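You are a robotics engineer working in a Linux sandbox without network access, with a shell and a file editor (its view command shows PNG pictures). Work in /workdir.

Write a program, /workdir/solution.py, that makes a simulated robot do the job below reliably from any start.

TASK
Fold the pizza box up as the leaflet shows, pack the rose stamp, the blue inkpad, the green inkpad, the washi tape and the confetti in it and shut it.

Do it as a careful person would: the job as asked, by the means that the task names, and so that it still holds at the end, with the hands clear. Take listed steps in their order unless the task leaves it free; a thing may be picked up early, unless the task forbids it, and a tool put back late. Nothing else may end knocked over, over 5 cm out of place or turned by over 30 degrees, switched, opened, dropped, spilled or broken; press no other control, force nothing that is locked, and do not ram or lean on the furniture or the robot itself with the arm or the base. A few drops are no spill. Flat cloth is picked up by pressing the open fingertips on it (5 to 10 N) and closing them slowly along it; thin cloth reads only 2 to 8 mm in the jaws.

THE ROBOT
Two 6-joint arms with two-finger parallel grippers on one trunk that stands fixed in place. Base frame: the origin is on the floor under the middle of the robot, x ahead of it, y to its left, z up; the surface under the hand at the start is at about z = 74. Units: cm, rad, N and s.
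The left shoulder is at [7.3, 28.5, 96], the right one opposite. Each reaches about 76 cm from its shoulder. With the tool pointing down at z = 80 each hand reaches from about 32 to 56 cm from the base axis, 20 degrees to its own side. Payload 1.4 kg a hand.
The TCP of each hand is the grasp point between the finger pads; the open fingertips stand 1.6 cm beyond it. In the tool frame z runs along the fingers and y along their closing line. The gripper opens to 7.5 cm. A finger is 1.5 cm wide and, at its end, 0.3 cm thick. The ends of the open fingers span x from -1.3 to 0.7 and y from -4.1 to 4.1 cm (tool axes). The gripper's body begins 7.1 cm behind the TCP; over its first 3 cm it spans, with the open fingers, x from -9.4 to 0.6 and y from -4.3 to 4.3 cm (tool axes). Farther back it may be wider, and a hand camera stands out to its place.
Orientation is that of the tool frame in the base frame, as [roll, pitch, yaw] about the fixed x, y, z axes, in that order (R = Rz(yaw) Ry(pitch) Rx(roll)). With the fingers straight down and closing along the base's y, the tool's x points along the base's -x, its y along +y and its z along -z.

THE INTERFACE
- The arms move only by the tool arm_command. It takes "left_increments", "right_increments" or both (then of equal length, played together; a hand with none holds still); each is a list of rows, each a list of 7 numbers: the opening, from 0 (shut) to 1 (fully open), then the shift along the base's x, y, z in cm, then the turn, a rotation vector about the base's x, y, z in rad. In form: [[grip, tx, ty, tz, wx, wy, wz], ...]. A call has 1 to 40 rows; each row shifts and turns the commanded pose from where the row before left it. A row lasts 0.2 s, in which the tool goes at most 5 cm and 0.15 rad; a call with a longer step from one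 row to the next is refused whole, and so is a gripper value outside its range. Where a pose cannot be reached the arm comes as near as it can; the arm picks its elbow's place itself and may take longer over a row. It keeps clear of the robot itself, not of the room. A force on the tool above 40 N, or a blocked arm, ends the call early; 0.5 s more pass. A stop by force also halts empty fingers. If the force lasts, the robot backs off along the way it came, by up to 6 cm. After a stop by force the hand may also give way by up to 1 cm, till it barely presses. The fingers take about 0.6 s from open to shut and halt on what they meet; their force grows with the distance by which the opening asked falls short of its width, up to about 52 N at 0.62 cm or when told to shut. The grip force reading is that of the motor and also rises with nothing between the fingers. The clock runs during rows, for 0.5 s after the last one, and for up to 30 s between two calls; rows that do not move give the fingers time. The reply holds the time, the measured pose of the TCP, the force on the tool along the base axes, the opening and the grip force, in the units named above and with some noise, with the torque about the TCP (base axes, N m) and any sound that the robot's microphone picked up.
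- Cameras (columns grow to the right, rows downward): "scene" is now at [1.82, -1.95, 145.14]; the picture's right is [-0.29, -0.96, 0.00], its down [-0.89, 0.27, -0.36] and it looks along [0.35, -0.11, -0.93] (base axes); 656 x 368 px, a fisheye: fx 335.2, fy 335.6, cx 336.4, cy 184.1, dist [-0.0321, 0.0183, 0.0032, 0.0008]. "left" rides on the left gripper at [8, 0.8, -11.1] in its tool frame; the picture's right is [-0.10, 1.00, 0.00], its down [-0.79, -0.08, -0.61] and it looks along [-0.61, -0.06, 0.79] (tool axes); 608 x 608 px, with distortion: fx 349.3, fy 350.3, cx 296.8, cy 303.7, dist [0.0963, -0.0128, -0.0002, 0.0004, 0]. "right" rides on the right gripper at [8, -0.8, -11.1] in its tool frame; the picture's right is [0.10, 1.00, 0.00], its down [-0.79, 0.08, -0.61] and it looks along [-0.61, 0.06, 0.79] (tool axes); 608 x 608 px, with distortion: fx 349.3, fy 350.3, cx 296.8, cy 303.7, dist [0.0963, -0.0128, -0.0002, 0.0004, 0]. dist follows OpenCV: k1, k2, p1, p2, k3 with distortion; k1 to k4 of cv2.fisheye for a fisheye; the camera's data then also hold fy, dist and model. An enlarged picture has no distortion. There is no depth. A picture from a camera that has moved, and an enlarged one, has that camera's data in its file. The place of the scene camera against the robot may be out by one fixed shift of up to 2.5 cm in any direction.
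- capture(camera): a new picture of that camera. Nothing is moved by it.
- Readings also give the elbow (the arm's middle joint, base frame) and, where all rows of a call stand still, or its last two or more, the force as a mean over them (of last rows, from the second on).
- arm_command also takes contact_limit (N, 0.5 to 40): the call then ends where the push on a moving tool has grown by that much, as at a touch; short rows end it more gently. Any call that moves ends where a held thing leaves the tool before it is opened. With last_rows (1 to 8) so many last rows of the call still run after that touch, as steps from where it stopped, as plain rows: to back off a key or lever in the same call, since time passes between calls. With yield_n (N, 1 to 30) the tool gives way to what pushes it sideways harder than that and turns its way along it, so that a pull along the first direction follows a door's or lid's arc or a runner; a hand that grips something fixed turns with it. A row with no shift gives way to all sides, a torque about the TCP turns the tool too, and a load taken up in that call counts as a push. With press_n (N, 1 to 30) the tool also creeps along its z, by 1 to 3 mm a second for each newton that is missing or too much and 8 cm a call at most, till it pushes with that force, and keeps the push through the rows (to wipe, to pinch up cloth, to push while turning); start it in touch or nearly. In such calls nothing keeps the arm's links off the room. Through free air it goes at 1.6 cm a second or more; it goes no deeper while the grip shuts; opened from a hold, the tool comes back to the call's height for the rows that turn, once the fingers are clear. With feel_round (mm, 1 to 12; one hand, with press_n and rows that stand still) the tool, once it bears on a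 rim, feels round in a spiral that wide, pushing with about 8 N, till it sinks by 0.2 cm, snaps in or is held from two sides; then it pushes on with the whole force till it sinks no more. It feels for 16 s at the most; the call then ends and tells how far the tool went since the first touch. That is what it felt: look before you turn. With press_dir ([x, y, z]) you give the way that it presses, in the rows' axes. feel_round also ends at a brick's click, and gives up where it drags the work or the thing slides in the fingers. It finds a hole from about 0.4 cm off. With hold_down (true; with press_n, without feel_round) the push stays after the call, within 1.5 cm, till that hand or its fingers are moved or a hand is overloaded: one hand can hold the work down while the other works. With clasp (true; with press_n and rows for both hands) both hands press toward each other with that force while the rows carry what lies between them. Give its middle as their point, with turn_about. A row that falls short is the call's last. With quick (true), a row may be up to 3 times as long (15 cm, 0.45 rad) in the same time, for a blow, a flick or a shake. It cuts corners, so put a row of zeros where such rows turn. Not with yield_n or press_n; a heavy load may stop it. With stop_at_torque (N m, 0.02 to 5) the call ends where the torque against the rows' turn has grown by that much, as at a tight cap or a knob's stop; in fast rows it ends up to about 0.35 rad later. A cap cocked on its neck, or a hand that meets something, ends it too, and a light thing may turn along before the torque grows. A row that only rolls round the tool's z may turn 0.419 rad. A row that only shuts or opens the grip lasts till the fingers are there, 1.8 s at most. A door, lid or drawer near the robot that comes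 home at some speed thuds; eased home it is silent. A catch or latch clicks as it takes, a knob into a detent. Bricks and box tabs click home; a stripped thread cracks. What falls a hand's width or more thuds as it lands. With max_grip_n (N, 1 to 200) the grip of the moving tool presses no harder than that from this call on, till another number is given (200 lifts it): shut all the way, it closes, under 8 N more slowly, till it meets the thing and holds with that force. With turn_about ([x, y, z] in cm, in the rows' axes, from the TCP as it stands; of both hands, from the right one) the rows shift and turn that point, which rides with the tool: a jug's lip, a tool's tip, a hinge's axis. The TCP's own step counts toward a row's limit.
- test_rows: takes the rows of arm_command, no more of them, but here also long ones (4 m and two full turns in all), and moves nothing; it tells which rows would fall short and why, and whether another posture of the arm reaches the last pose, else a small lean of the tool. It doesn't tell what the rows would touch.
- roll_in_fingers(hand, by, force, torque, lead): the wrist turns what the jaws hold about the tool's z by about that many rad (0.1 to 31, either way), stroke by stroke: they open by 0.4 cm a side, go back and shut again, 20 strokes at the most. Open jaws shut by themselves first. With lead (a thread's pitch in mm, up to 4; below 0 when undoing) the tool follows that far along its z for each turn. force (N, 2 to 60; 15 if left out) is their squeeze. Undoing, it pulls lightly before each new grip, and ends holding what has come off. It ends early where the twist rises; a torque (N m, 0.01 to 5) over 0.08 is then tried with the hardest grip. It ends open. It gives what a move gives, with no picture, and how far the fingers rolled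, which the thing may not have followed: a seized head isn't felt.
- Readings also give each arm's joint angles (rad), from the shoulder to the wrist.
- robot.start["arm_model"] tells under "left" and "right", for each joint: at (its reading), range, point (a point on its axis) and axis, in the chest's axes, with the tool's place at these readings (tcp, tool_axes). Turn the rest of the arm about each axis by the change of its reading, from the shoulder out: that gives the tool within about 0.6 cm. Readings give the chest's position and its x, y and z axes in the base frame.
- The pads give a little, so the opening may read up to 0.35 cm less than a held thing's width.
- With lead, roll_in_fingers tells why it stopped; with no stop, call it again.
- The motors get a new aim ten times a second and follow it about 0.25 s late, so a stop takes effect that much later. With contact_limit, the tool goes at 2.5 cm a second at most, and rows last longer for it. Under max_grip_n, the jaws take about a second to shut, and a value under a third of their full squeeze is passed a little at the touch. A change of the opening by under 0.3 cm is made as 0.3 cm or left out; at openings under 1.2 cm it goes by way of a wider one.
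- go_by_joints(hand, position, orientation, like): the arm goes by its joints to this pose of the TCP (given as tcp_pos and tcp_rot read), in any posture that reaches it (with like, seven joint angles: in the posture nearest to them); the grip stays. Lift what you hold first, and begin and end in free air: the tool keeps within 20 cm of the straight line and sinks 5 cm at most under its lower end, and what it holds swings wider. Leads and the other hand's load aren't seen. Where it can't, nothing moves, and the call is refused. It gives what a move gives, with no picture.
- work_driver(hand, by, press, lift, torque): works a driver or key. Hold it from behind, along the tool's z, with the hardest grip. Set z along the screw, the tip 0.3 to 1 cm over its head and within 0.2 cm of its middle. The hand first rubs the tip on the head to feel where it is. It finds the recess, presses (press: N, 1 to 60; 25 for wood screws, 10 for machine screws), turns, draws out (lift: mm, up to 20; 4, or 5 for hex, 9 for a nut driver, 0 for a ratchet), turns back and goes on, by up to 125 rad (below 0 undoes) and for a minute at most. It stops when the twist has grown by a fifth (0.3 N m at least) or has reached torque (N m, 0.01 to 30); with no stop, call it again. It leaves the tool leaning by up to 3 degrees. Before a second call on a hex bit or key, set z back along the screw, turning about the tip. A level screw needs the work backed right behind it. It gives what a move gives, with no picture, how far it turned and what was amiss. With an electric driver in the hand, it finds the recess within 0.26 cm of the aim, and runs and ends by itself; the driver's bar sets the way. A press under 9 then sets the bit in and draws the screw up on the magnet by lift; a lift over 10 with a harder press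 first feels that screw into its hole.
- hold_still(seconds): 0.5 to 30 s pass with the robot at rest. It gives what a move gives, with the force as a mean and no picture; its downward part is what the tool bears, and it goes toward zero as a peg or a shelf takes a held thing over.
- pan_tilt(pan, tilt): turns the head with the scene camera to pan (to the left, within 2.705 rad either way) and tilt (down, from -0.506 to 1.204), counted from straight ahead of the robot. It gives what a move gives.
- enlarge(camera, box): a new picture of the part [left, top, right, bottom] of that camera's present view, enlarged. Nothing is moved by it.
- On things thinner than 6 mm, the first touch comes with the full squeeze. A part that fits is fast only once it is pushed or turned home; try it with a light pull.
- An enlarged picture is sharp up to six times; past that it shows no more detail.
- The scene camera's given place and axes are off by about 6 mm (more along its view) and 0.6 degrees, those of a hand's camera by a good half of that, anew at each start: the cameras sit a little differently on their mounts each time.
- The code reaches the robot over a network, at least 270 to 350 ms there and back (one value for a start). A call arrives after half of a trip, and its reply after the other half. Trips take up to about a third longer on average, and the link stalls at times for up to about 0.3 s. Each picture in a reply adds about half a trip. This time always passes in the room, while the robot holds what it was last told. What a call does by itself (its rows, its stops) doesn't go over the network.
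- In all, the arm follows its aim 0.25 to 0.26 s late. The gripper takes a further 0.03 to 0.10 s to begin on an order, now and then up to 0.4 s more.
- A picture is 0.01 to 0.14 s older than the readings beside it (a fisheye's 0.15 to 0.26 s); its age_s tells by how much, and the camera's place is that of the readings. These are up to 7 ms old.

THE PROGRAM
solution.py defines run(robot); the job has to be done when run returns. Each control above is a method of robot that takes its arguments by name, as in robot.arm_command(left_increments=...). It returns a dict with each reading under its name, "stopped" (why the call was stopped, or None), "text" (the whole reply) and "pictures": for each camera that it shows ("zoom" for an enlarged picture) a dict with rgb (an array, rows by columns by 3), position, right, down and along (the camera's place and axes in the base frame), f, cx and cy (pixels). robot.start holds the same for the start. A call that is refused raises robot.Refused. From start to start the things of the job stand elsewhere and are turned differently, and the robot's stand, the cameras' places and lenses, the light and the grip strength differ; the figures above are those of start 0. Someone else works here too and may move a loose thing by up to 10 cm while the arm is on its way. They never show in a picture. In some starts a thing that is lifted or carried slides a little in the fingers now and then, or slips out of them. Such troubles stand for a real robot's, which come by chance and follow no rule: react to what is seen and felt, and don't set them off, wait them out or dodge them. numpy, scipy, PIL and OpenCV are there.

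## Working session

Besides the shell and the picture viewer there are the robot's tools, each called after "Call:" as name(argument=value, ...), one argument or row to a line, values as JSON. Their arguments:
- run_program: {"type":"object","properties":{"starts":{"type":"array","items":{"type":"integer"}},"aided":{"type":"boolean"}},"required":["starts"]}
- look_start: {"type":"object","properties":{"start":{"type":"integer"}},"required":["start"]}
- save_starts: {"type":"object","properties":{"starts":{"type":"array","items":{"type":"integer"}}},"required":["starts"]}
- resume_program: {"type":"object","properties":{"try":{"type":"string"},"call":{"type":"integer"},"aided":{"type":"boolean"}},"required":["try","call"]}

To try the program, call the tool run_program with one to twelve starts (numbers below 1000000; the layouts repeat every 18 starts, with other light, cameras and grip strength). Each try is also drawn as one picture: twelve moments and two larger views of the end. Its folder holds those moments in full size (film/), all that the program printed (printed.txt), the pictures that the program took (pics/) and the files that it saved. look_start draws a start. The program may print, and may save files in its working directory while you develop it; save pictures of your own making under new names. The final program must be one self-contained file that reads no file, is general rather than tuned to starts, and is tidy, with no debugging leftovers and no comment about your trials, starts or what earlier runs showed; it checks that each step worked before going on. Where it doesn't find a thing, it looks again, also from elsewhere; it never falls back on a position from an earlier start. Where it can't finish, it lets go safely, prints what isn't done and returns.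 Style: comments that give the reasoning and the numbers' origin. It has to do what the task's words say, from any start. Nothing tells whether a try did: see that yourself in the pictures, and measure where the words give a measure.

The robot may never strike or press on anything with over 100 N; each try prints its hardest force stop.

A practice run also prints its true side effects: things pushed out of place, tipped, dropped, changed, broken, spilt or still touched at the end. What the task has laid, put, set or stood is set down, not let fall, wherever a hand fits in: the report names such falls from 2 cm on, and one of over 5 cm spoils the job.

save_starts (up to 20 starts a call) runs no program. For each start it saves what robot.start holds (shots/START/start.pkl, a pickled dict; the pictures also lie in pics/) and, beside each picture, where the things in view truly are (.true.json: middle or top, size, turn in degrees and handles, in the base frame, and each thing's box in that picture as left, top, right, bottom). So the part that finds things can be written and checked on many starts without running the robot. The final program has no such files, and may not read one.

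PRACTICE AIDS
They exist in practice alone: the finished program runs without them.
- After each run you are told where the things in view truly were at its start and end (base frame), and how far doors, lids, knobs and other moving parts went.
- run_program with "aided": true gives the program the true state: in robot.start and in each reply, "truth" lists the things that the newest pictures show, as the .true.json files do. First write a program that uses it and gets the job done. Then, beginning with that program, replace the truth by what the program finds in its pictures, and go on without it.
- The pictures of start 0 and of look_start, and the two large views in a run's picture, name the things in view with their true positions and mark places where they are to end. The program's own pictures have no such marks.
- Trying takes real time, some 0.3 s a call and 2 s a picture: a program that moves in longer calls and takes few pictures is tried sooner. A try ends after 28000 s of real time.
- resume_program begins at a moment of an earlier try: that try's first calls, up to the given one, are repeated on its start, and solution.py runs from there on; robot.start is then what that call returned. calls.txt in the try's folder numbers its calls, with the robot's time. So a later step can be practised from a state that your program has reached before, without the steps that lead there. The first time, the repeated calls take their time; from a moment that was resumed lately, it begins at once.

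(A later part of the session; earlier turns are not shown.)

Call:
run_program(
  starts=[0,1,8,10,14],
  aided=true,
)

```text
start 0: the program ran to its end; ended at 1542 s after 689 calls; force stops 0; side effects: none; picture: runs/084_start0/film.png
truly, at the start (base frame, cm): pizza box middle [31.7, 3.2, 74.1], turned -16.0 degrees; rose stamp middle [39.5, -20.6, 75.4], turned -85.0 degrees; pizza box inside top [31.8, 3.3, 74.2], turned -16.0 degrees; blue inkpad middle [46.7, -20.4, 75.3], turned -94.0 degrees; green inkpad middle [46.7, -27.6, 75.3], turned -86.0 degrees; washi tape middle [39.5, -27.7, 75.3], turned -90.0 degrees; confetti middle [32.3, -24.0, 75.4], turned -90.0 degrees; pizza box front wall middle [29.0, -6.1, 74.1], turned to -0.0 degrees (shut 90.0, open 0.0); pizza box left side middle [21.4, 6.2, 74.1], turned to -0.0 degrees (shut 90.0, open 0.0); pizza box left front ear middle [18.8, -3.1, 74.1], turned to -0.0 degrees (shut 90.0, open 0.0); pizza box wall top middle [28.2, -8.8, 74.1], turned to -0.0 degrees (shut 90.0, open 0.0); pizza box inner wall middle [27.5, -11.5, 74.1], turned to -0.0 degrees (shut 90.0, open 0.0); pizza box back wall middle [34.4, 12.5, 74.1], turned to -0.0 degrees (shut 90.0, open 0.0); pizza box left back ear middle [24.1, 15.4, 74.1], turned to 0.0 degrees (shut 90.0, open 0.0); pizza box right side middle [42.0, 0.2, 74.1], turned to -0.0 degrees (shut 90.0, open 0.0); pizza box right front ear middle [39.3, -9.1, 74.1], turned to -0.0 degrees (shut 90.0, open 0.0)
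truly, at the end (base frame, cm): pizza box middle [39.6, 5.0, 74.1], turned -3.0 degrees; folded cream t-shirt middle [51.2, -55.5, 77.1], turned -89.0 degrees; folded cream t-shirt middle [51.5, -55.0, 75.0], turned -91.0 degrees; gift goods tray middle [39.6, -24.1, 74.6], turned -90.0 degrees
truly, parts that move: pizza box front wall turns from 90 (shut) to 0 (open) degrees: -0 at the start, -2.7 to 90.5 on the way, 89.5 at the end; pizza box left side turns from 90 (shut) to 0 (open) degrees: -0 at the start, -0 to 140.7 on the way, 89.6 at the end; pizza box left front ear turns from 90 (shut) to 0 (open) degrees: -0 at the start, -9.8 to 167.2 on the way, 89.6 at the end; pizza box wall top turns from 90 (shut) to 0 (open) degrees: -0 at the start, -0.3 to 98.7 on the way, 84.2 at the end; pizza box inner wall turns from 90 (shut) to 0 (open) degrees: -0 at the start, -0 to 103.1 on the way, 95 at the end; pizza box back wall turns from 90 (shut) to 0 (open) degrees: -0 at the start, -1 to 90.5 on the way, 87.7 at the end; pizza box left back ear turns from 90 (shut) to 0 (open) degrees: 0 at the start, -9.7 to 168 on the way, 89.5 at the end; pizza box right side turns from 90 (shut) to 0 (open) degrees: -0 at the start, -0 to 143.5 on the way, 89.6 at the end

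start 1: the program ran to its end; ended at 1164 s after 477 calls; force stops 0; side effects: none; picture: runs/084_start1/film.png
truly, at the start (base frame, cm): pizza box middle [47.9, 20.4, 74.1], turned -9.0 degrees; rose stamp middle [43.2, -22.5, 75.4], turned 89.0 degrees; blue inkpad middle [36.1, -21.9, 75.3], turned 80.0 degrees; green inkpad middle [36.8, -14.7, 75.3], turned 87.0 degrees; washi tape middle [44.0, -15.4, 75.3], turned 84.0 degrees; confetti middle [50.8, -19.9, 75.4], turned 84.0 degrees; gift goods tray middle [43.6, -19.1, 74.6], turned 84.0 degrees; pizza box left front ear middle [35.8, 12.5, 74.1], turned to -0.0 degrees (shut 90.0, open 0.0); pizza box inner wall middle [45.4, 5.3, 74.1], turned to -0.0 degrees (shut 90.0, open 0.0); pizza box left side middle [37.3, 22.1, 74.1], turned to -0.0 degrees (shut 90.0, open 0.0); pizza box wall top middle [45.9, 8.0, 74.1], turned to -0.0 degrees (shut 90.0, open 0.0); pizza box front wall middle [46.3, 10.9, 74.1], turned to -0.0 degrees (shut 90.0, open 0.0); pizza box left back ear middle [38.8, 31.6, 74.1], turned to 0.0 degrees (shut 90.0, open 0.0); pizza box right front ear middle [56.9, 9.1, 74.1], turned to -0.0 degrees (shut 90.0, open 0.0); pizza box back wall middle [49.4, 29.9, 74.1], turned to -0.0 degrees (shut 90.0, open 0.0); pizza box right side middle [58.4, 18.7, 74.1], turned to -0.0 degrees (shut 90.0, open 0.0)
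truly, at the end (base frame, cm): pizza box middle [42.1, 13.7, 74.1], turned -6.0 degrees; rose stamp middle [43.2, -22.5, 75.4], turned 89.0 degrees; pizza box inside top [42.1, 13.8, 74.2], turned -6.0 degrees; blue inkpad middle [36.1, -21.9, 75.3], turned 80.0 degrees; green inkpad middle [36.8, -14.7, 75.3], turned 87.0 degrees; washi tape middle [44.0, -15.4, 75.3], turned 84.0 degrees; confetti middle [50.8, -19.9, 75.4], turned 84.0 degrees; pizza box left lid wing middle [34.6, 33.8, 74.2], turned to 1.4 degrees (shut 90.0, open 0.0); pizza box lid flap middle [45.2, 41.1, 74.1], turned to 0.0 degrees (shut 90.0, open 0.0); pizza box lid middle [44.2, 32.4, 74.1], turned to -0.2 degrees (shut 90.0, open 0.0); pizza box left back ear middle [37.1, 21.2, 77.1], turned to 87.3 degrees (shut 90.0, open 0.0); pizza box back wall middle [43.2, 23.3, 74.1], turned to 0.1 degrees (shut 90.0, open 0.0); pizza box right lid wing middle [53.9, 31.6, 74.1], turned to 0.4 degrees (shut 90.0, open 0.0); pizza box left side middle [33.6, 14.6, 76.7], turned to 80.4 degrees (shut 90.0, open 0.0); folded cream t-shirt middle [61.2, -45.5, 77.1], turned -89.0 degrees; pizza box right back ear middle [48.6, 19.9, 77.1], turned to 86.7 degrees (shut 90.0, open 0.0)
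truly, parts that move: pizza box left front ear turns from 90 (shut) to 0 (open) degrees: -0 at the start, -6.4 to 167.5 on the way, 88.7 at the end; pizza box inner wall turns from 90 (shut) to 0 (open) degrees: -0 at the start, -0.1 to 119 on the way, 69.8 at the end; pizza box left side turns from 90 (shut) to 0 (open) degrees: -0 at the start, -0 to 139.2 on the way, 80.4 at the end; pizza box wall top turns from 90 (shut) to 0 (open) degrees: -0 at the start, -5.7 to 99.6 on the way, 24 at the end; pizza box front wall turns from 90 (shut) to 0 (open) degrees: -0 at the start, -1.5 to 90.5 on the way, 51.9 at the end; pizza box left back ear turns from 90 (shut) to 0 (open) degrees: 0 at the start, -6.4 to 167 on the way, 87.3 at the end; pizza box right front ear turns from 90 (shut) to 0 (open) degrees: -0 at the start, -9.1 to 164.7 on the way, 87.4 at the end; pizza box back wall turns from 90 (shut) to 0 (open) degrees: -0 at the start, -1.2 to 1.2 on the way, 0.1 at the end

start 8: the program ran to its end; ended at 1491 s after 666 calls; force stops 0; side effects: none; picture: runs/084_start8/film.png
truly, at the start (base frame, cm): pizza box middle [46.4, 29.1, 74.1], turned 5.0 degrees; rose stamp middle [46.9, -9.3, 75.4], turned -179.0 degrees; pizza box inside top [46.4, 29.2, 74.2], turned 5.0 degrees; blue inkpad middle [46.6, -16.5, 75.3], turned 173.0 degrees; green inkpad middle [39.4, -16.1, 75.3], turned 180.0 degrees; washi tape middle [39.8, -8.9, 75.3], turned 176.0 degrees; confetti middle [43.9, -1.9, 75.4], turned 176.0 degrees; pizza box left front ear middle [36.6, 18.5, 74.1], turned to -0.0 degrees (shut 90.0, open 0.0); pizza box left side middle [35.8, 28.2, 74.1], turned to -0.0 degrees (shut 90.0, open 0.0); pizza box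 front wall middle [47.3, 19.5, 74.1], turned to -0.0 degrees (shut 90.0, open 0.0); pizza box wall top middle [47.5, 16.6, 74.1], turned to -0.0 degrees (shut 90.0, open 0.0); gift goods tray middle [43.5, -9.1, 74.6], turned 176.0 degrees; pizza box inner wall middle [47.8, 13.8, 74.1], turned to -0.0 degrees (shut 90.0, open 0.0); pizza box left back ear middle [35.0, 37.7, 74.1], turned to 0.0 degrees (shut 90.0, open 0.0); pizza box back wall middle [45.6, 38.7, 74.1], turned to -0.0 degrees (shut 90.0, open 0.0); pizza box right front ear middle [57.9, 20.4, 74.1], turned to -0.0 degrees (shut 90.0, open 0.0)
truly, at the end (base frame, cm): pizza box middle [40.0, 12.3, 74.1], turned -1.0 degrees; rose stamp middle [40.0, 15.3, 75.2], turned -91.0 degrees; pizza box inside top [40.0, 12.5, 74.2], turned -1.0 degrees; blue inkpad middle [35.2, 15.0, 75.2], turned 179.0 degrees; green inkpad middle [35.3, 10.0, 75.2], turned 89.0 degrees; washi tape middle [40.4, 9.6, 75.1], turned 51.0 degrees; confetti middle [44.7, 13.6, 75.2], turned -122.0 degrees; pizza box left back ear middle [34.7, 19.2, 76.7], turned to 89.5 degrees (shut 90.0, open 0.0); pizza box back wall middle [40.1, 19.5, 76.7], turned to 87.7 degrees (shut 90.0, open 0.0); pizza box right back ear middle [45.4, 19.0, 76.7], turned to 89.5 degrees (shut 90.0, open 0.0); pizza box left lid wing middle [32.2, 12.8, 77.2], turned to 88.0 degrees (shut 90.0, open 0.0); folded cream t-shirt middle [61.2, -35.5, 77.1], turned -89.0 degrees; pizza box left side middle [31.8, 12.4, 76.7], turned to 89.4 degrees (shut 90.0, open 0.0); pizza box lid middle [40.0, 12.9, 79.2], turned to 93.4 degrees (shut 90.0, open 0.0)
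truly, parts that move: pizza box left front ear turns from 90 (shut) to 0 (open) degrees: -0 at the start, -5.4 to 166.7 on the way, 89.6 at the end; pizza box left side turns from 90 (shut) to 0 (open) degrees: -0 at the start, -0 to 138.6 on the way, 89.4 at the end; pizza box front wall turns from 90 (shut) to 0 (open) degrees: -0 at the start, -1.3 to 90.5 on the way, 89.5 at the end; pizza box wall top turns from 90 (shut) to 0 (open) degrees: -0 at the start, -0.3 to 98.5 on the way, 84.1 at the end; pizza box inner wall turns from 90 (shut) to 0 (open) degrees: -0 at the start, -0.1 to 107.5 on the way, 95.1 at the end; pizza box left back ear turns from 90 (shut) to 0 (open) degrees: 0 at the start, -5.4 to 167.8 on the way, 89.5 at the end; pizza box back wall turns from 90 (shut) to 0 (open) degrees: -0 at the start, -1.1 to 90.5 on the way, 87.7 at the end; pizza box right front ear turns from 90 (shut) to 0 (open) degrees: -0 at the start, -11 to 165.1 on the way, 89.6 at the end

start 10: the program ran to its end; ended at 1465 s after 639 calls; force stops 0; side effects: none; picture: runs/084_start10/film.png
truly, at the start (base frame, cm): pizza box middle [42.7, 29.2, 74.1], turned 10.0 degrees; rose stamp middle [39.7, -5.4, 75.4], turned 89.0 degrees; pizza box inside top [42.7, 29.4, 74.2], turned 10.0 degrees; blue inkpad middle [32.5, -4.9, 75.3], turned 81.0 degrees; green inkpad middle [33.2, 2.2, 75.3], turned 88.0 degrees; washi tape middle [40.4, 1.6, 75.3], turned 84.0 degrees; confetti middle [47.2, -2.8, 75.4], turned 84.0 degrees; pizza box left front ear middle [34.0, 17.7, 74.1], turned to -0.0 degrees (shut 90.0, open 0.0); pizza box left side middle [32.2, 27.3, 74.1], turned to -0.0 degrees (shut 90.0, open 0.0); pizza box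 front wall middle [44.5, 19.7, 74.1], turned to -0.0 degrees (shut 90.0, open 0.0); pizza box wall top middle [45.0, 16.9, 74.1], turned to -0.0 degrees (shut 90.0, open 0.0); pizza box inner wall middle [45.5, 14.1, 74.1], turned to -0.0 degrees (shut 90.0, open 0.0); pizza box left back ear middle [30.5, 36.7, 74.1], turned to 0.0 degrees (shut 90.0, open 0.0); pizza box back wall middle [41.0, 38.7, 74.1], turned to -0.0 degrees (shut 90.0, open 0.0); pizza box right front ear middle [55.0, 21.6, 74.1], turned to -0.0 degrees (shut 90.0, open 0.0); pizza box right side middle [53.3, 31.1, 74.1], turned to -0.0 degrees (shut 90.0, open 0.0)
truly, at the end (base frame, cm): pizza box middle [38.6, 14.8, 74.1], turned -2.0 degrees; rose stamp middle [38.3, 17.8, 75.2], turned 88.0 degrees; pizza box inside top [38.6, 14.9, 74.2], turned -2.0 degrees; blue inkpad middle [34.2, 17.4, 75.2], turned 178.0 degrees; green inkpad middle [33.4, 12.5, 75.2], turned 88.0 degrees; washi tape middle [38.8, 12.6, 75.1], turned -69.0 degrees; confetti middle [43.5, 15.5, 75.2], turned 112.0 degrees; pizza box left back ear middle [33.5, 21.8, 76.7], turned to 89.6 degrees (shut 90.0, open 0.0); pizza box back wall middle [38.9, 21.9, 76.7], turned to 87.6 degrees (shut 90.0, open 0.0); pizza box left lid wing middle [30.8, 15.4, 77.3], turned to 87.9 degrees (shut 90.0, open 0.0); pizza box right back ear middle [44.2, 21.4, 76.7], turned to 89.5 degrees (shut 90.0, open 0.0); folded cream t-shirt middle [56.2, -35.5, 77.1], turned -89.0 degrees; pizza box left side middle [30.4, 15.1, 76.7], turned to 89.2 degrees (shut 90.0, open 0.0); pizza box lid middle [38.6, 15.4, 79.3], turned to 92.3 degrees (shut 90.0, open 0.0); folded cream t-shirt middle [56.5, -35.0, 75.0], turned -91.0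 degrees
truly, parts that move: pizza box left front ear turns from 90 (shut) to 0 (open) degrees: -0 at the start, -4.6 to 167.8 on the way, 89.6 at the end; pizza box left side turns from 90 (shut) to 0 (open) degrees: -0 at the start, -0 to 138.2 on the way, 89.2 at the end; pizza box front wall turns from 90 (shut) to 0 (open) degrees: -0 at the start, -1.3 to 90.5 on the way, 89.5 at the end; pizza box wall top turns from 90 (shut) to 0 (open) degrees: -0 at the start, -0.3 to 97.3 on the way, 84 at the end; pizza box inner wall turns from 90 (shut) to 0 (open) degrees: -0 at the start, -0 to 110 on the way, 95.2 at the end; pizza box left back ear turns from 90 (shut) to 0 (open) degrees: 0 at the start, -4.6 to 167.1 on the way, 89.6 at the end; pizza box back wall turns from 90 (shut) to 0 (open) degrees: -0 at the start, -1.2 to 90.5 on the way, 87.6 at the end; pizza box right front ear turns from 90 (shut) to 0 (open) degrees: -0 at the start, -9.1 to 165.7 on the way, 89.6 at the end

start 14: the program ran to its end; ended at 1739 s after 801 calls; force stops 2, the hardest at 40 N; side effects: none; picture: runs/084_start14/film.png
truly, at the start (base frame, cm): pizza box middle [32.3, 19.2, 74.1], turned -8.0 degrees; rose stamp middle [38.6, -7.1, 75.4], turned -108.0 degrees; pizza box inside top [32.4, 19.4, 74.2], turned -8.0 degrees; blue inkpad middle [45.4, -9.7, 75.3], turned -117.0 degrees; green inkpad middle [42.5, -16.3, 75.3], turned -109.0 degrees; washi tape middle [35.9, -13.6, 75.3], turned -113.0 degrees; confetti middle [30.7, -7.4, 75.4], turned -113.0 degrees; pizza box right side middle [42.9, 17.7, 74.1], turned to -0.0 degrees (shut 90.0, open 0.0); pizza box front wall middle [30.9, 9.7, 74.1], turned to -0.0 degrees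 (shut 90.0, open 0.0); pizza box right front ear middle [41.5, 8.1, 74.1], turned to -0.0 degrees (shut 90.0, open 0.0); pizza box wall top middle [30.5, 6.8, 74.1], turned to -0.0 degrees (shut 90.0, open 0.0); pizza box back wall middle [33.7, 28.8, 74.1], turned to -0.0 degrees (shut 90.0, open 0.0); pizza box right back ear middle [44.3, 27.2, 74.1], turned to 0.0 degrees (shut 90.0, open 0.0); pizza box inner wall middle [30.1, 4.0, 74.1], turned to -0.0 degrees (shut 90.0, open 0.0); pizza box left side middle [21.7, 20.8, 74.1], turned to -0.0 degrees (shut 90.0, open 0.0); gift goods tray middle [37.3, -10.2, 74.6], turned -113.0 degrees
truly, at the end (base frame, cm): pizza box middle [39.2, 7.3, 74.1], turned -5.0 degrees; rose stamp middle [39.5, 10.8, 75.2], turned -96.0 degrees; pizza box inside top [39.2, 7.5, 74.2], turned -5.0 degrees; blue inkpad middle [34.6, 10.1, 75.2], turned 175.0 degrees; green inkpad middle [34.1, 5.0, 75.2], turned -96.0 degrees; washi tape middle [39.7, 4.5, 75.1], turned -84.0 degrees; confetti middle [43.9, 8.0, 75.2], turned -25.0 degrees; folded cream t-shirt middle [51.2, -40.5, 77.1], turned -89.0 degrees; folded cream t-shirt middle [51.5, -40.1, 75.0], turned -91.0 degrees; pizza box left back ear middle [34.5, 14.6, 76.7], turned to 89.5 degrees (shut 90.0, open 0.0); pizza box back wall middle [39.8, 14.4, 76.7], turned to 87.8 degrees (shut 90.0, open 0.0)
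truly, parts that move: pizza box right side turns from 90 (shut) to 0 (open) degrees: -0 at the start, -0 to 141 on the way, 89.7 at the end; pizza box front wall turns from 90 (shut) to 0 (open) degrees: -0 at the start, -2.3 to 90.5 on the way, 89.5 at the end; pizza box right front ear turns from 90 (shut) to 0 (open) degrees: -0 at the start, -10.2 to 165.4 on the way, 89.6 at the end; pizza box wall top turns from 90 (shut) to 0 (open) degrees: -0 at the start, -0.3 to 98 on the way, 85.1 at the end; pizza box back wall turns from 90 (shut) to 0 (open) degrees: -0 at the start, -1.2 to 90.5 on the way, 87.8 at the end; pizza box right back ear turns from 90 (shut) to 0 (open) degrees: 0 at the start, -10.2 to 164.8 on the way, 89.5 at the end; pizza box inner wall turns from 90 (shut) to 0 (open) degrees: -0 at the start, -0.1 to 103.5 on the way, 94 at the end; pizza box left side turns from 90 (shut) to 0 (open) degrees: -0 at the start, -0 to 140.5 on the way, 89.7 at the end
```

```bash
cd /workdir; cat > sm.sh <<'EOF'
#!/bin/bash
# summary of troubles in a run folder
for d in "$@"; do echo "## $d"; grep -E "=====|trying again|STOP|ROUTE|not done|folded, packed|Error|while letting|lid is|False" $d/log.txt | sed 's/ | .*\(\[[^]]*\]\) z/ \1 z/' | cut -c1-${W:-170}; done
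EOF
chmod +x sm.sh; ./sm.sh runs/084_start{0,8,10,14} | grep -v "scene False"
```

```text
## runs/084_start0
0/0 ===== find_blank [31.7 3.2 -16] z74.1
49/26 ===== fold_sides [31.7 3.2 -16] z74.1
420/183 ===== fold_ears [39.4 16.7 1] z74.1
603/251 ===== fold_front [39.8 17 2] z74.2
703/292 ===== fold_back [39.8 16.8 1] z74.1
trying again: the jaws missed the card
1158/485 ===== pack [38.8 7.5 -2] z74.1
1367/595 ===== shut [38.8 7.5 -2] z74.1
1436/635 lid is [87.34 74.35 81.19] [39 5.8 -3] z74.1
1467/650 lid is [95.46 66.09 80.85] [39.6 4.2 -3] z74.1
1532/687 lid is [86 95.29 88] [39.6 5 -3] z74.1
the box is folded, packed and shut
## runs/084_start8
0/0 ===== find_blank [46.4 29.1 5] z74.1
49/26 ===== fold_sides [46.4 29.1 5] z74.1
392/175 ===== fold_ears [37.7 24.7 -2] z74.1
594/252 ===== fold_front [41.9 24.4 -6] z74.1
720/303 ===== fold_back [41.1 15 -3] z74.1
1178/501 ===== pack [39.7 12.5 -2] z74.1
trying again: the green inkpad is no longer where it was
1402/617 ===== shut [39.7 12.5 -2] z74.1
1482/664 lid is [86.7 93.8 88] [40 12.3 -1] z74.1
the box is folded, packed and shut
## runs/084_start10
0/0 ===== find_blank [42.7 29.2 10] z74.1
52/26 ===== fold_sides [42.7 29.2 10] z74.1
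372/163 ===== fold_ears [38.2 28.3 -2] z74.1
582/240 ===== fold_front [40.4 27.9 -3] z74.2
713/291 ===== fold_back [40.8 18.7 -1] z74.1
1161/481 ===== pack [37.6 16.5 2] z74.1
1387/600 ===== shut [38.8 15.6 -2] z74.1
1455/637 lid is [93.92 85.89 73.15] [38.6 14.8 -2] z74.1
the box is folded, packed and shut
## runs/084_start14
0/0 ===== find_blank [32.3 19.2 -8] z74.1
48/26 ===== fold_sides [32.3 19.2 -8] z74.1
  STOP in move:960 < lift:1348 < crease:1452 < fold_sides:2243 rows 7 tip [42.6 18.81 75.82] z [0.48 -0.07 -0.88] F [0.4, 0.1, -0.3] q [0.24 0.42 2.43 -0.26 1.61 1.65] ca
trying again: stopped in row 7 (left hand): the force on the tool passed its limit at 40 N (the readings are from after the stop); the commanded pose is now the measured 
  STOP in move:960 < take_edge:1378 < bend:1401 < crease:1454 rows 6 tip [27.74 20.79 75.06] z [0.34 0.02 -0.94] F [-0.1, -0.3, -0.3] q [0.78 0.22 2.68 -0.06 1.83 -0.82] 
trying again: stopped in row 6 (left hand): the force on the tool passed its limit at 40 N (the readings are from after the stop); the commanded pose is now the measured 
427/199 ===== fold_ears [39.5 20.4 1] z74.1
trying again: the jaws missed the ear
645/282 ===== fold_front [40.6 20.7 -1] z74.2
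787/342 ===== fold_back [40 13.4 -1] z74.1
1458/644 ===== pack [39.4 7.9 -4] z74.1
1657/754 ===== shut [39.6 7.9 -4] z74.1
1731/799 lid is [85.99 95.98 88] [39.2 7.3 -5] z74.1
the box is folded, packed and shut
```

```bash
cd /workdir && sed -n '/===== fold_front/,$p' runs/084_start1/log.txt | cut -c1-210 | head -70
```

```text
640/262 ===== fold_front | inner=0 top=0 front=-1 [42 15.1 -5] z74.2
640/262 front is [0.09 0.09 0.08]  | inner=0 top=0 front=-1 [42 15.1 -5] z74.2
640/262 front [1 0] 0.6 | inner=0 top=0 front=-1 [42 15.1 -5] z74.2
640/262 pin [[-2.5 0.8] 105 25 45] 0.1 | inner=0 top=0 front=-1 [42 15.1 -5] z74.2
649/266 touch [-0.3 0.38 -0.06] | inner=0 top=0 front=0 [42 15.1 -5] z74.1
660/271 touch [-0.19 -0.16 -0.04] | inner=0 top=0 front=0 [42 15.1 -5] z74.1
664/273 edge 0.67 | inner=0 top=0 front=0 [42 15.1 -5] z74.1
672/276 edge 0.05 | inner=0 top=0 front=0 [42 15.1 -5] z74.1
677/277 front up | inner=6 top=7 front=90 [42 15.1 -5] z74.1
688/282 front is [40.86 4.38 0.09]  | inner=6 top=7 front=90 [42 15.1 -5] z74.1
688/282 front [1 20] 0.46 | inner=6 top=7 front=90 [42 15.1 -5] z74.1
688/282 style sideL [1 33 3.2 -12] 0.14 | inner=6 top=7 front=90 [42 15.1 -5] z74.1
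700/286 pinch 0.16 -12 [] 33 | inner=6 top=1 front=42 [42 15.1 -4] z74.2
718/294 shut 0.72 | inner=108 top=73 front=90 [42 15.3 -4] z74.3
722/296 leaning | inner=106 top=72 front=90 [41.9 15.1 -5] z74.1
729/298 press 4  | inner=105 top=72 front=90 [41.9 15.1 -5] z74.1
732/299 press 8  | inner=105 top=72 front=90 [41.9 15.1 -5] z74.1
  STOP in move:960 < lock_front:1709 < roll_front:1687 < fold_front:1732 rows 8 tip [41.44 8.87 78.47] z [0.39 0.6 -0.7] F [0.2, -0.7, -0.9] q [0.68 0.73 1.87 -0.23 1.34 1.03] call 300 []
trying again: stopped in row 10 (right hand): the arm was blocked; the commanded pose is now the measured one
746/306 front is [48.71 47.75 61.88]  | inner=105 top=72 front=90 [42.2 15.3 -4] z74.1
746/306 front [1 20] 0.47 | inner=105 top=72 front=90 [42.2 15.3 -4] z74.1
746/306 style sideL [1 33 3.2 -12] 0.14 | inner=105 top=72 front=90 [42.2 15.3 -4] z74.1
   see#59 left True [119 175 57] {'inner': 5} [-0.8 0.1 0.4]
758/310 pinch 0.16 -12 [] 33 | inner=58 top=50 front=51 [42.1 15.4 -4] z74.1
777/318 shut 4.21 | inner=111 top=-5 front=90 [42.2 15.2 -4] z74.1
trying again: the inner wall doesn't go down
788/324 front is [48.44 33.95 48.48]  | inner=111 top=-5 front=90 [42.3 15.2 -4] z74.1
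788/324 front [1 20] 0.47 | inner=111 top=-5 front=90 [42.3 15.2 -4] z74.1
788/324 style sideL [1 33 3.2 -12] 0.14 | inner=111 top=-5 front=90 [42.3 15.2 -4] z74.1
   see#63 left True [158 219 81] {'inner': -15, 'top': 17} [-0.8 0.2 0.7]
802/328 pinch 0.16 -12 [] 33 | inner=65 top=15 front=51 [42 15.2 -4] z74.1
   see#64 left True [97 130 51] {'inner': -15, 'top': 16} [-0.6 0.2 1.1]
   see#65 right True [101 118 58] {'top': 17, 'inner': -15} [-0.6 0.1 0.7]
820/336 shut 0.74 | inner=115 top=65 front=90 [42 15.2 -4] z74.2
824/338 leaning | inner=114 top=65 front=90 [42 15.2 -4] z74.1
831/340 press 4  | inner=108 top=39 front=88 [41.7 14.6 -7] z74.2
834/341 press 8  | inner=109 top=39 front=88 [41.6 14.6 -7] z74.1
837/342 press 12  | inner=109 top=39 front=88 [41.6 14.6 -7] z74.1
851/348 front is [47.94 34.94 51.39]  | inner=109 top=39 front=88 [42 13.9 -5] z74.1
851/348 front [1 10] 0.32 | inner=109 top=39 front=88 [42 13.9 -5] z74.1
851/348 style sideL [1 33 3.2 -12] 0.14 | inner=109 top=39 front=88 [42 13.9 -5] z74.1
   see#67 left True [156 214 80] {'inner': -17, 'top': 19} [-0.8 0.2 0.8]
863/352 pinch 0.16 -12 [] 33 | inner=70 top=14 front=51 [41.8 14 -4] z74.1
   see#68 left True [95 131 49] {'inner': -17, 'top': 19} [-0.7 0.2 0.3]
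   see#69 right True [111 129 66] {'inner': -16, 'top': 19} [-0.7 0.1 0.2]
882/360 shut 0.72 | inner=119 top=61 front=90 [41.9 13.8 -5] z74.3
885/362 leaning | inner=118 top=61 front=90 [41.8 13.8 -5] z74.1
892/364 press 4  | inner=91 top=44 front=86 [41.8 13.8 -5] z74.1
894/365 press 8  | inner=95 top=49 front=87 [41.8 13.8 -5] z74.1
897/366 press 12  | inner=93 top=52 front=87 [41.8 13.8 -5] z74.1
907/371 front is [48.76 39.5 55.21]  | inner=93 top=52 front=87 [41.8 13.8 -5] z74.1
907/371 front [1 10] 0.36 | inner=93 top=52 front=87 [41.8 13.8 -5] z74.1
907/371 style sideL [1 33 3.2 -12] 0.14 | inner=93 top=52 front=87 [41.8 13.8 -5] z74.1
   see#71 left True [156 214 81] {'inner': -12, 'top': 14} [-0.7 0.1 0.6]
920/375 pinch 0.16 -12 [] 33 | inner=70 top=24 front=52 [41.7 13.8 -5] z74.1
   see#72 left True [103 145 52] {'inner': -12, 'top': 14} [-0.7 0.2 0.5]
   see#73 right True [126 143 76] {'top': 13, 'inner': -11} [-0.7 0.1 0.7]
938/383 shut 0.72 | inner=119 top=61 front=90 [41.8 13.7 -5] z74.4
942/385 leaning | inner=117 top=62 front=90 [41.7 13.5 -6] z74.1
948/387 press 4  | inner=92 top=41 front=86 [41.7 13.6 -5] z74.1
951/388 press 8  | inner=96 top=48 front=87 [41.7 13.6 -5] z74.1
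954/389 press 12  | inner=93 top=51 front=87 [41.7 13.6 -5] z74.1
964/394 front is [48.79 40.04 54.67]  | inner=93 top=51 front=87 [41.7 13.6 -5] z74.1
964/394 front [1 10] 0.38 | inner=93 top=51 front=87 [41.7 13.6 -5] z74.1
964/394 style sideL [1 33 3.2 -12] 0.14 | inner=93 top=51 front=87 [41.7 13.6 -5] z74.1
   see#75 left True [147 215 71] {'inner': -13, 'top': 15} [-0.8 0.1 0.1]
976/398 pinch 0.16 -12 [] 33 | inner=70 top=24 front=52 [41.7 13.5 -5] z74.1
   see#76 left True [97 142 47] {'inner': -13, 'top': 14} [-0.7 0.2 0.3]
   see#77 right True [128 156 73] {'top': 14, 'inner': -12} [-0.6 0.1 0.3]
995/406 shut 0.72 | inner=118 top=61 front=90 [41.6 13.5 -5] z74.2
```

```bash
cd /workdir && for s in 0 8 10 14; do echo "# $s"; sed -n '/===== fold_front/,/===== fold_back/p' runs/084_start$s/log.txt | grep -E "front is|shut|leaning|press|see#|front \[" | cut -c1-150; done; grep -n "" runs/084_start1/calls.txt | sed -n 292,302p | cut -c1-260
```

```text
# 0
603/251 front is [-0.1 -0.06 -0.06]  | front=-1 top=0 inner=0 [39.8 17 2] z74.2
603/251 front [1 0] 0.58 | front=-1 top=0 inner=0 [39.8 17 2] z74.2
652/271 front is [42 4.7 -0.06]  | front=89 top=8 inner=6 [39.8 17.1 2] z74.1
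652/271 front [1 20] 0.51 | front=89 top=8 inner=6 [39.8 17.1 2] z74.1
683/283 shut 0.72 | front=90 top=77 inner=103 [39.9 16.9 2] z74.3
687/285 leaning | front=90 top=80 inner=100 [39.8 16.8 1] z74.1
693/287 press 4 heard: click, click | front=90 top=84 inner=95 [39.8 16.8 1] z74.1
# 8
594/252 front is [0.1 0.18 0.17]  | front=-0 top=0 inner=0 [41.9 24.4 -6] z74.1
594/252 front [1 10] 0.34 | front=-0 top=0 inner=0 [41.9 24.4 -6] z74.1
644/272 front is [40.73 3.78 0.17]  | front=88 top=7 inner=6 [41.9 24.4 -5] z74.1
667/281 front [1 10] 0.2 | front=41 top=1 inner=1 [41.2 15.2 -3] z74.1
697/293 shut 0.72 | front=90 top=73 inner=108 [41.2 15.2 -3] z74.4
701/295 leaning | front=90 top=81 inner=100 [41.1 15 -3] z74.1
707/297 press 4  | front=90 top=83 inner=96 [41.1 15.1 -3] z74.1
710/298 press 8 heard: click, click | front=90 top=84 inner=96 [41.1 15.1 -3] z74.1
# 10
582/240 front is [0.04 0.1 0.1]  | front=-0 top=-0 inner=0 [40.4 27.9 -3] z74.2
582/240 front [1 10] 0.23 | front=-0 top=-0 inner=0 [40.4 27.9 -3] z74.2
634/260 front is [40.72 4.92 0.12]  | front=90 top=7 inner=6 [40.4 27.9 -3] z74.1
657/269 front [1 20] 0.19 | front=42 top=2 inner=1 [40.7 18.8 -1] z74.1
689/281 shut 0.72 | front=90 top=70 inner=110 [40.9 18.8 -1] z74.4
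693/283 leaning | front=90 top=75 inner=105 [40.8 18.7 -2] z74.1
700/285 press 4  | front=90 top=81 inner=98 [40.8 18.7 -1] z74.1
702/286 press 8 heard: click, click | front=90 top=84 inner=95 [40.8 18.7 -1] z74.1
# 14
645/282 front is [0.08 0.11 0.1]  | front=-1 top=0 inner=0 [40.6 20.7 -1] z74.2
666/291 front [1 0] 0.35 | front=0 top=0 inner=0 [40.1 20.2 0] z74.1
714/311 front is [40.66 4.39 0.13]  | front=89 top=7 inner=6 [40 20.2 0] z74.1
735/320 front [1 10] 0.23 | front=41 top=1 inner=1 [40.3 13.6 0] z74.1
765/332 shut 0.73 | front=90 top=77 inner=104 [40.1 13.6 0] z74.2
768/334 leaning | front=90 top=82 inner=99 [40 13.5 -1] z74.1
774/336 press 4  | front=90 top=84 inner=96 [40 13.5 -1] z74.1
777/337 press 8 heard: click, click | front=90 top=84 inner=96 [40 13.5 -1] z74.1
292:292 714.5 s arm_command
293:293 716.4 s arm_command
294:294 718.5 s arm_command
295:295 720.0 s arm_command
296:296 722.4 s arm_command
297:297 725.8 s arm_command
298:298 728.9 s arm_command
299:299 731.8 s arm_command
300:300 735.1 s arm_command
301:301 736.7 s arm_command
302:302 738.2 s arm_command
```

```bash
cd /workdir && for s in 0 10 14; do echo "# $s"; sed -n '/===== shut/,$p' runs/084_start$s/log.txt | grep -vE "swing|held|scene False|style" | cut -c1-170; done
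```

```text
# 0
1367/595 ===== shut | back=30 flap=43 lid=-0 [38.8 7.5 -2] z74.1
1406/614 watch 0 [88.86 57.09 41.91] [38.79 6.84 -0.04] [[4.95 8.69] [-0.6 4.07]] | back=90 flap=42 lid=55 [38.6 6.9 -2] z74.1
1408/616 watch 3.91 [89 63.32 43.26] [38.77 6.46 -0.05] [[5.22 8.16] [-0.55 3.93]] | back=90 flap=42 lid=62 [38.5 6.7 -2] z74.1
1414/618 guide [1.29 8.6] | back=85 flap=83 lid=70 [38.5 6.9 -2] z74.1
1416/619 tuck 67 [1.6 7.54] [[5.33 7.74] [-0.64 3.92]] | back=86 flap=93 lid=74 [38.5 7.1 -2] z74.1
1417/620 tuck 75 [1.51 7.09] [[5.53 7.43] [-0.69 4.4]] | back=87 flap=94 lid=74 [38.6 7.1 -2] z74.1
1419/621 tuck 82 [0.76 6.63] [[6.04 7.41] [-0.3 5.01]] | back=90 flap=98 lid=70 [38.8 6.8 -2] z74.1
1421/623 red -0.01 | back=90 flap=97 lid=70 [38.8 6.8 -2] z74.1
1423/624 pressed 0.5 [[7.04 7.44] [0.7 5.35]] | back=90 flap=96 lid=71 [39.1 5.8 -3] z74.1
1425/625 pressed 2 [[7.02 7.41] [0.67 5.33]] | back=90 flap=96 lid=71 [39.1 5.8 -3] z74.1
1426/626 pressed 3.5 [[7.01 7.39] [0.65 5.31]] | back=90 flap=96 lid=71 [39.1 5.8 -3] z74.1
1428/627 pressed 5 [[6.97 7.36] [0.62 5.27]] | back=90 flap=96 lid=71 [39.1 5.8 -3] z74.1
1430/628 pressed 7 [[6.95 7.33] [0.59 5.25]] | back=90 flap=96 lid=71 [39.1 5.8 -3] z74.1
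1436/635 lid is [87.34 74.35 81.19] | back=90 flap=96 lid=71 [39 5.8 -3] z74.1
   see#113 left True [54 55 35] {'flap': -10} [0 0 -0.3]
1454/639 pressed 0.5 [[6.73 7.11] [0.37 5.05]] | back=86 flap=92 lid=75 [39.6 4.2 -3] z74.1
1456/640 pressed 2 [[6.72 7.05] [0.35 5.01]] | back=86 flap=92 lid=75 [39.6 4.2 -3] z74.1
1457/641 pressed 3.5 [[6.72 7.06] [0.35 5.02]] | back=86 flap=92 lid=75 [39.6 4.2 -3] z74.1
1459/642 pressed 5 [[6.71 7.03] [0.34 5]] | back=86 flap=92 lid=75 [39.6 4.2 -3] z74.1
1461/643 pressed 7 [[6.68 7.01] [0.31 4.98]] | back=86 flap=92 lid=75 [39.6 4.2 -3] z74.1
1467/650 lid is [95.46 66.09 80.85] | back=86 flap=92 lid=75 [39.6 4.2 -3] z74.1
   see#119 right True [54 70 29] {'flap': -10, 'lid': -10, 'wingL': -6} [0.2 -0.5 -1.3]
   see#120 right True [92 125 48] {'flap': 29, 'wingL': -7} [0.3 -0.6 -1.4]
1506/668 watch 0 [88.69 64.52 84.92] [39.76 4.34 -0.08] [[5.37 8.45] [-0.2 3.86]] | back=90 flap=56 lid=64 [39.5 4.9 -3] z74.1
   see#121 right True [92 134 45] {'flap': 29, 'wingL': -7} [0.3 -0.6 -1.5]
1509/670 watch -3.52 [88.7 62.13 84.77] [39.77 4.33 -0.08] [[5.07 8.65] [-0.3 3.73]] | back=88 flap=56 lid=63 [39.5 4.9 -3] z74.1
1514/672 guide [1.49 8.65] | back=85 flap=93 lid=67 [39.6 4.9 -3] z74.1
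1516/673 tuck 67 [1.78 7.5] [[5.14 8.07] [-0.51 3.61]] | back=86 flap=98 lid=72 [39.6 5.2 -3] z74.1
1517/674 tuck 75 [1.74 6.8] [[5.39 7.4] [-0.65 3.76]] | back=86 flap=94 lid=79 [39.6 5.4 -3] z74.1
1519/675 tuck 82 [0.67 6.19] [[5.69 6.88] [-0.58 3.97]] | back=87 flap=93 lid=83 [39.6 5.3 -3] z74.1
1521/677 red -0.01 | back=87 flap=93 lid=83 [39.6 5.3 -3] z74.1
1523/678 pressed 0.5 [[6.14 5.92] [-0.29 4.08]] | back=88 flap=93 lid=91 [39.6 5 -3] z74.1
1524/679 pressed 2 [[6.1 5.69] [-0.35 3.94]] | back=88 flap=93 lid=93 [39.6 5 -3] z74.1
1526/680 pressed 3.5 [[6.03 5.44] [-0.42 3.71]] | back=88 flap=93 lid=94 [39.6 5 -3] z74.1
1532/687 lid is [86 95.29 88] | back=88 flap=93 lid=94 [39.6 5 -3] z74.1
1532/688 red -0 | back=88 flap=93 lid=94 [39.6 5 -3] z74.1
the box is folded, packed and shut
1532/688 END | back=88 flap=93 lid=94 [39.6 5 -3] z74.1
# 10
1387/600 ===== shut | back=30 flap=44 lid=-0 [38.8 15.6 -2] z74.1
1428/619 watch 0 [88.94 58.51 42.32] [38.29 14.96 -0.04] [[5.33 8.97] [-0.18 4.3]] | back=90 flap=43 lid=57 [38.6 15.1 -2] z74.1
1434/621 guide [1.48 8.8] | back=86 flap=96 lid=64 [38.6 15.1 -2] z74.1
1436/622 tuck 67 [1.78 7.52] [[5.65 7.85] [-0.37 4.16]] | back=86 flap=104 lid=73 [38.6 15.2 -2] z74.1
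1437/623 tuck 75 [1.53 6.57] [[5.89 7.11] [-0.41 4.28]] | back=86 flap=103 lid=79 [38.6 15.3 -2] z74.1
1439/624 tuck 82 [0.78 6.1] [[6.18 6.52] [-0.25 4.42]] | back=87 flap=93 lid=84 [38.6 15.2 -2] z74.1
1441/626 red -0.04 | back=87 flap=93 lid=84 [38.6 15.2 -2] z74.1
1443/627 pressed 0.5 [[6.63 6.44] [0.21 4.58]] | back=87 flap=92 lid=85 [38.6 14.7 -2] z74.1
1445/628 pressed 2 [[6.63 6.22] [0.19 4.42]] | back=87 flap=92 lid=86 [38.6 14.7 -2] z74.1
1447/629 pressed 3.5 [[6.48 5.74] [0.02 3.99]] | back=88 flap=92 lid=90 [38.6 14.8 -2] z74.1
1448/630 pressed 5 [[6.43 5.44] [-0.04 3.75]] | back=88 flap=92 lid=92 [38.6 14.8 -2] z74.1
   see#107 scene True [173 206 99] {'back': 6, 'lid': -6} [-0.3 0.3 -0.4]
1455/637 lid is [93.92 85.89 73.15] | back=88 flap=92 lid=92 [38.6 14.8 -2] z74.1
1455/638 red -0.03 | back=88 flap=92 lid=92 [38.6 14.8 -2] z74.1
the box is folded, packed and shut
1455/638 END | back=88 flap=92 lid=92 [38.6 14.8 -2] z74.1
# 14
1657/754 ===== shut | back=29 flap=43 lid=-0 [39.6 7.9 -4] z74.1
1694/773 watch 0 [88.96 59.53 41.44] [38.79 8.46 -0.06] [[5.03 8.68] [-0.53 4.07]] | back=90 flap=42 lid=58 [39.3 7.3 -5] z74.1
1700/775 guide [1.52 8.81] | back=85 flap=92 lid=68 [39.3 7.4 -5] z74.1
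1701/776 tuck 67 [1.66 7.59] [[5.25 7.62] [-0.73 3.82]] | back=86 flap=91 lid=75 [39.3 7.9 -5] z74.1
1703/777 tuck 75 [1.34 6.54] [[5.41 7.54] [-0.82 4.52]] | back=89 flap=95 lid=72 [39.4 7.9 -5] z74.1
1704/778 tuck 82 [0.65 6.01] [[5.84 7.45] [-0.5 5.05]] | back=90 flap=96 lid=70 [39.6 7.5 -6] z74.1
1706/780 red 0.5 | back=90 flap=54 lid=73 [39.6 7.4 -6] z74.1
1708/782 watch 1.47 [89.28 63.98 51.94] [38.68 8.36 -0.07] [[5.35 8.29] [-0.3 3.83]] | back=89 flap=54 lid=64 [39.3 7.3 -6] z74.1
1713/784 guide [1.61 8.5] | back=85 flap=97 lid=69 [39.3 7.3 -6] z74.1
1715/785 tuck 67 [1.96 7.33] [[5.38 7.9] [-0.43 3.75]] | back=86 flap=107 lid=72 [39.3 7.4 -5] z74.1
1716/786 tuck 75 [1.87 6.52] [[5.65 7.22] [-0.49 3.9]] | back=86 flap=108 lid=78 [39.3 7.5 -5] z74.1
1718/787 tuck 82 [0.99 5.94] [[5.83 6.57] [-0.5 3.97]] | back=87 flap=93 lid=84 [39.3 7.6 -5] z74.1
1720/789 red -0 | back=87 flap=93 lid=84 [39.3 7.6 -5] z74.1
1722/790 pressed 0.5 [[6.38 6.08] [-0.04 4.23]] | back=88 flap=93 lid=87 [39.3 7.3 -5] z74.1
1723/791 pressed 2 [[6.25 5.67] [-0.2 3.9]] | back=88 flap=93 lid=92 [39.3 7.3 -5] z74.1
1725/792 pressed 3.5 [[6.11 5.22] [-0.36 3.52]] | back=88 flap=93 lid=95 [39.2 7.3 -5] z74.1
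1731/799 lid is [85.99 95.98 88] | back=88 flap=93 lid=95 [39.2 7.3 -5] z74.1
1731/800 red -0 | back=88 flap=93 lid=95 [39.2 7.3 -5] z74.1
the box is folded, packed and shut
1731/800 END | back=88 flap=93 lid=95 [39.2 7.3 -5] z74.1
```

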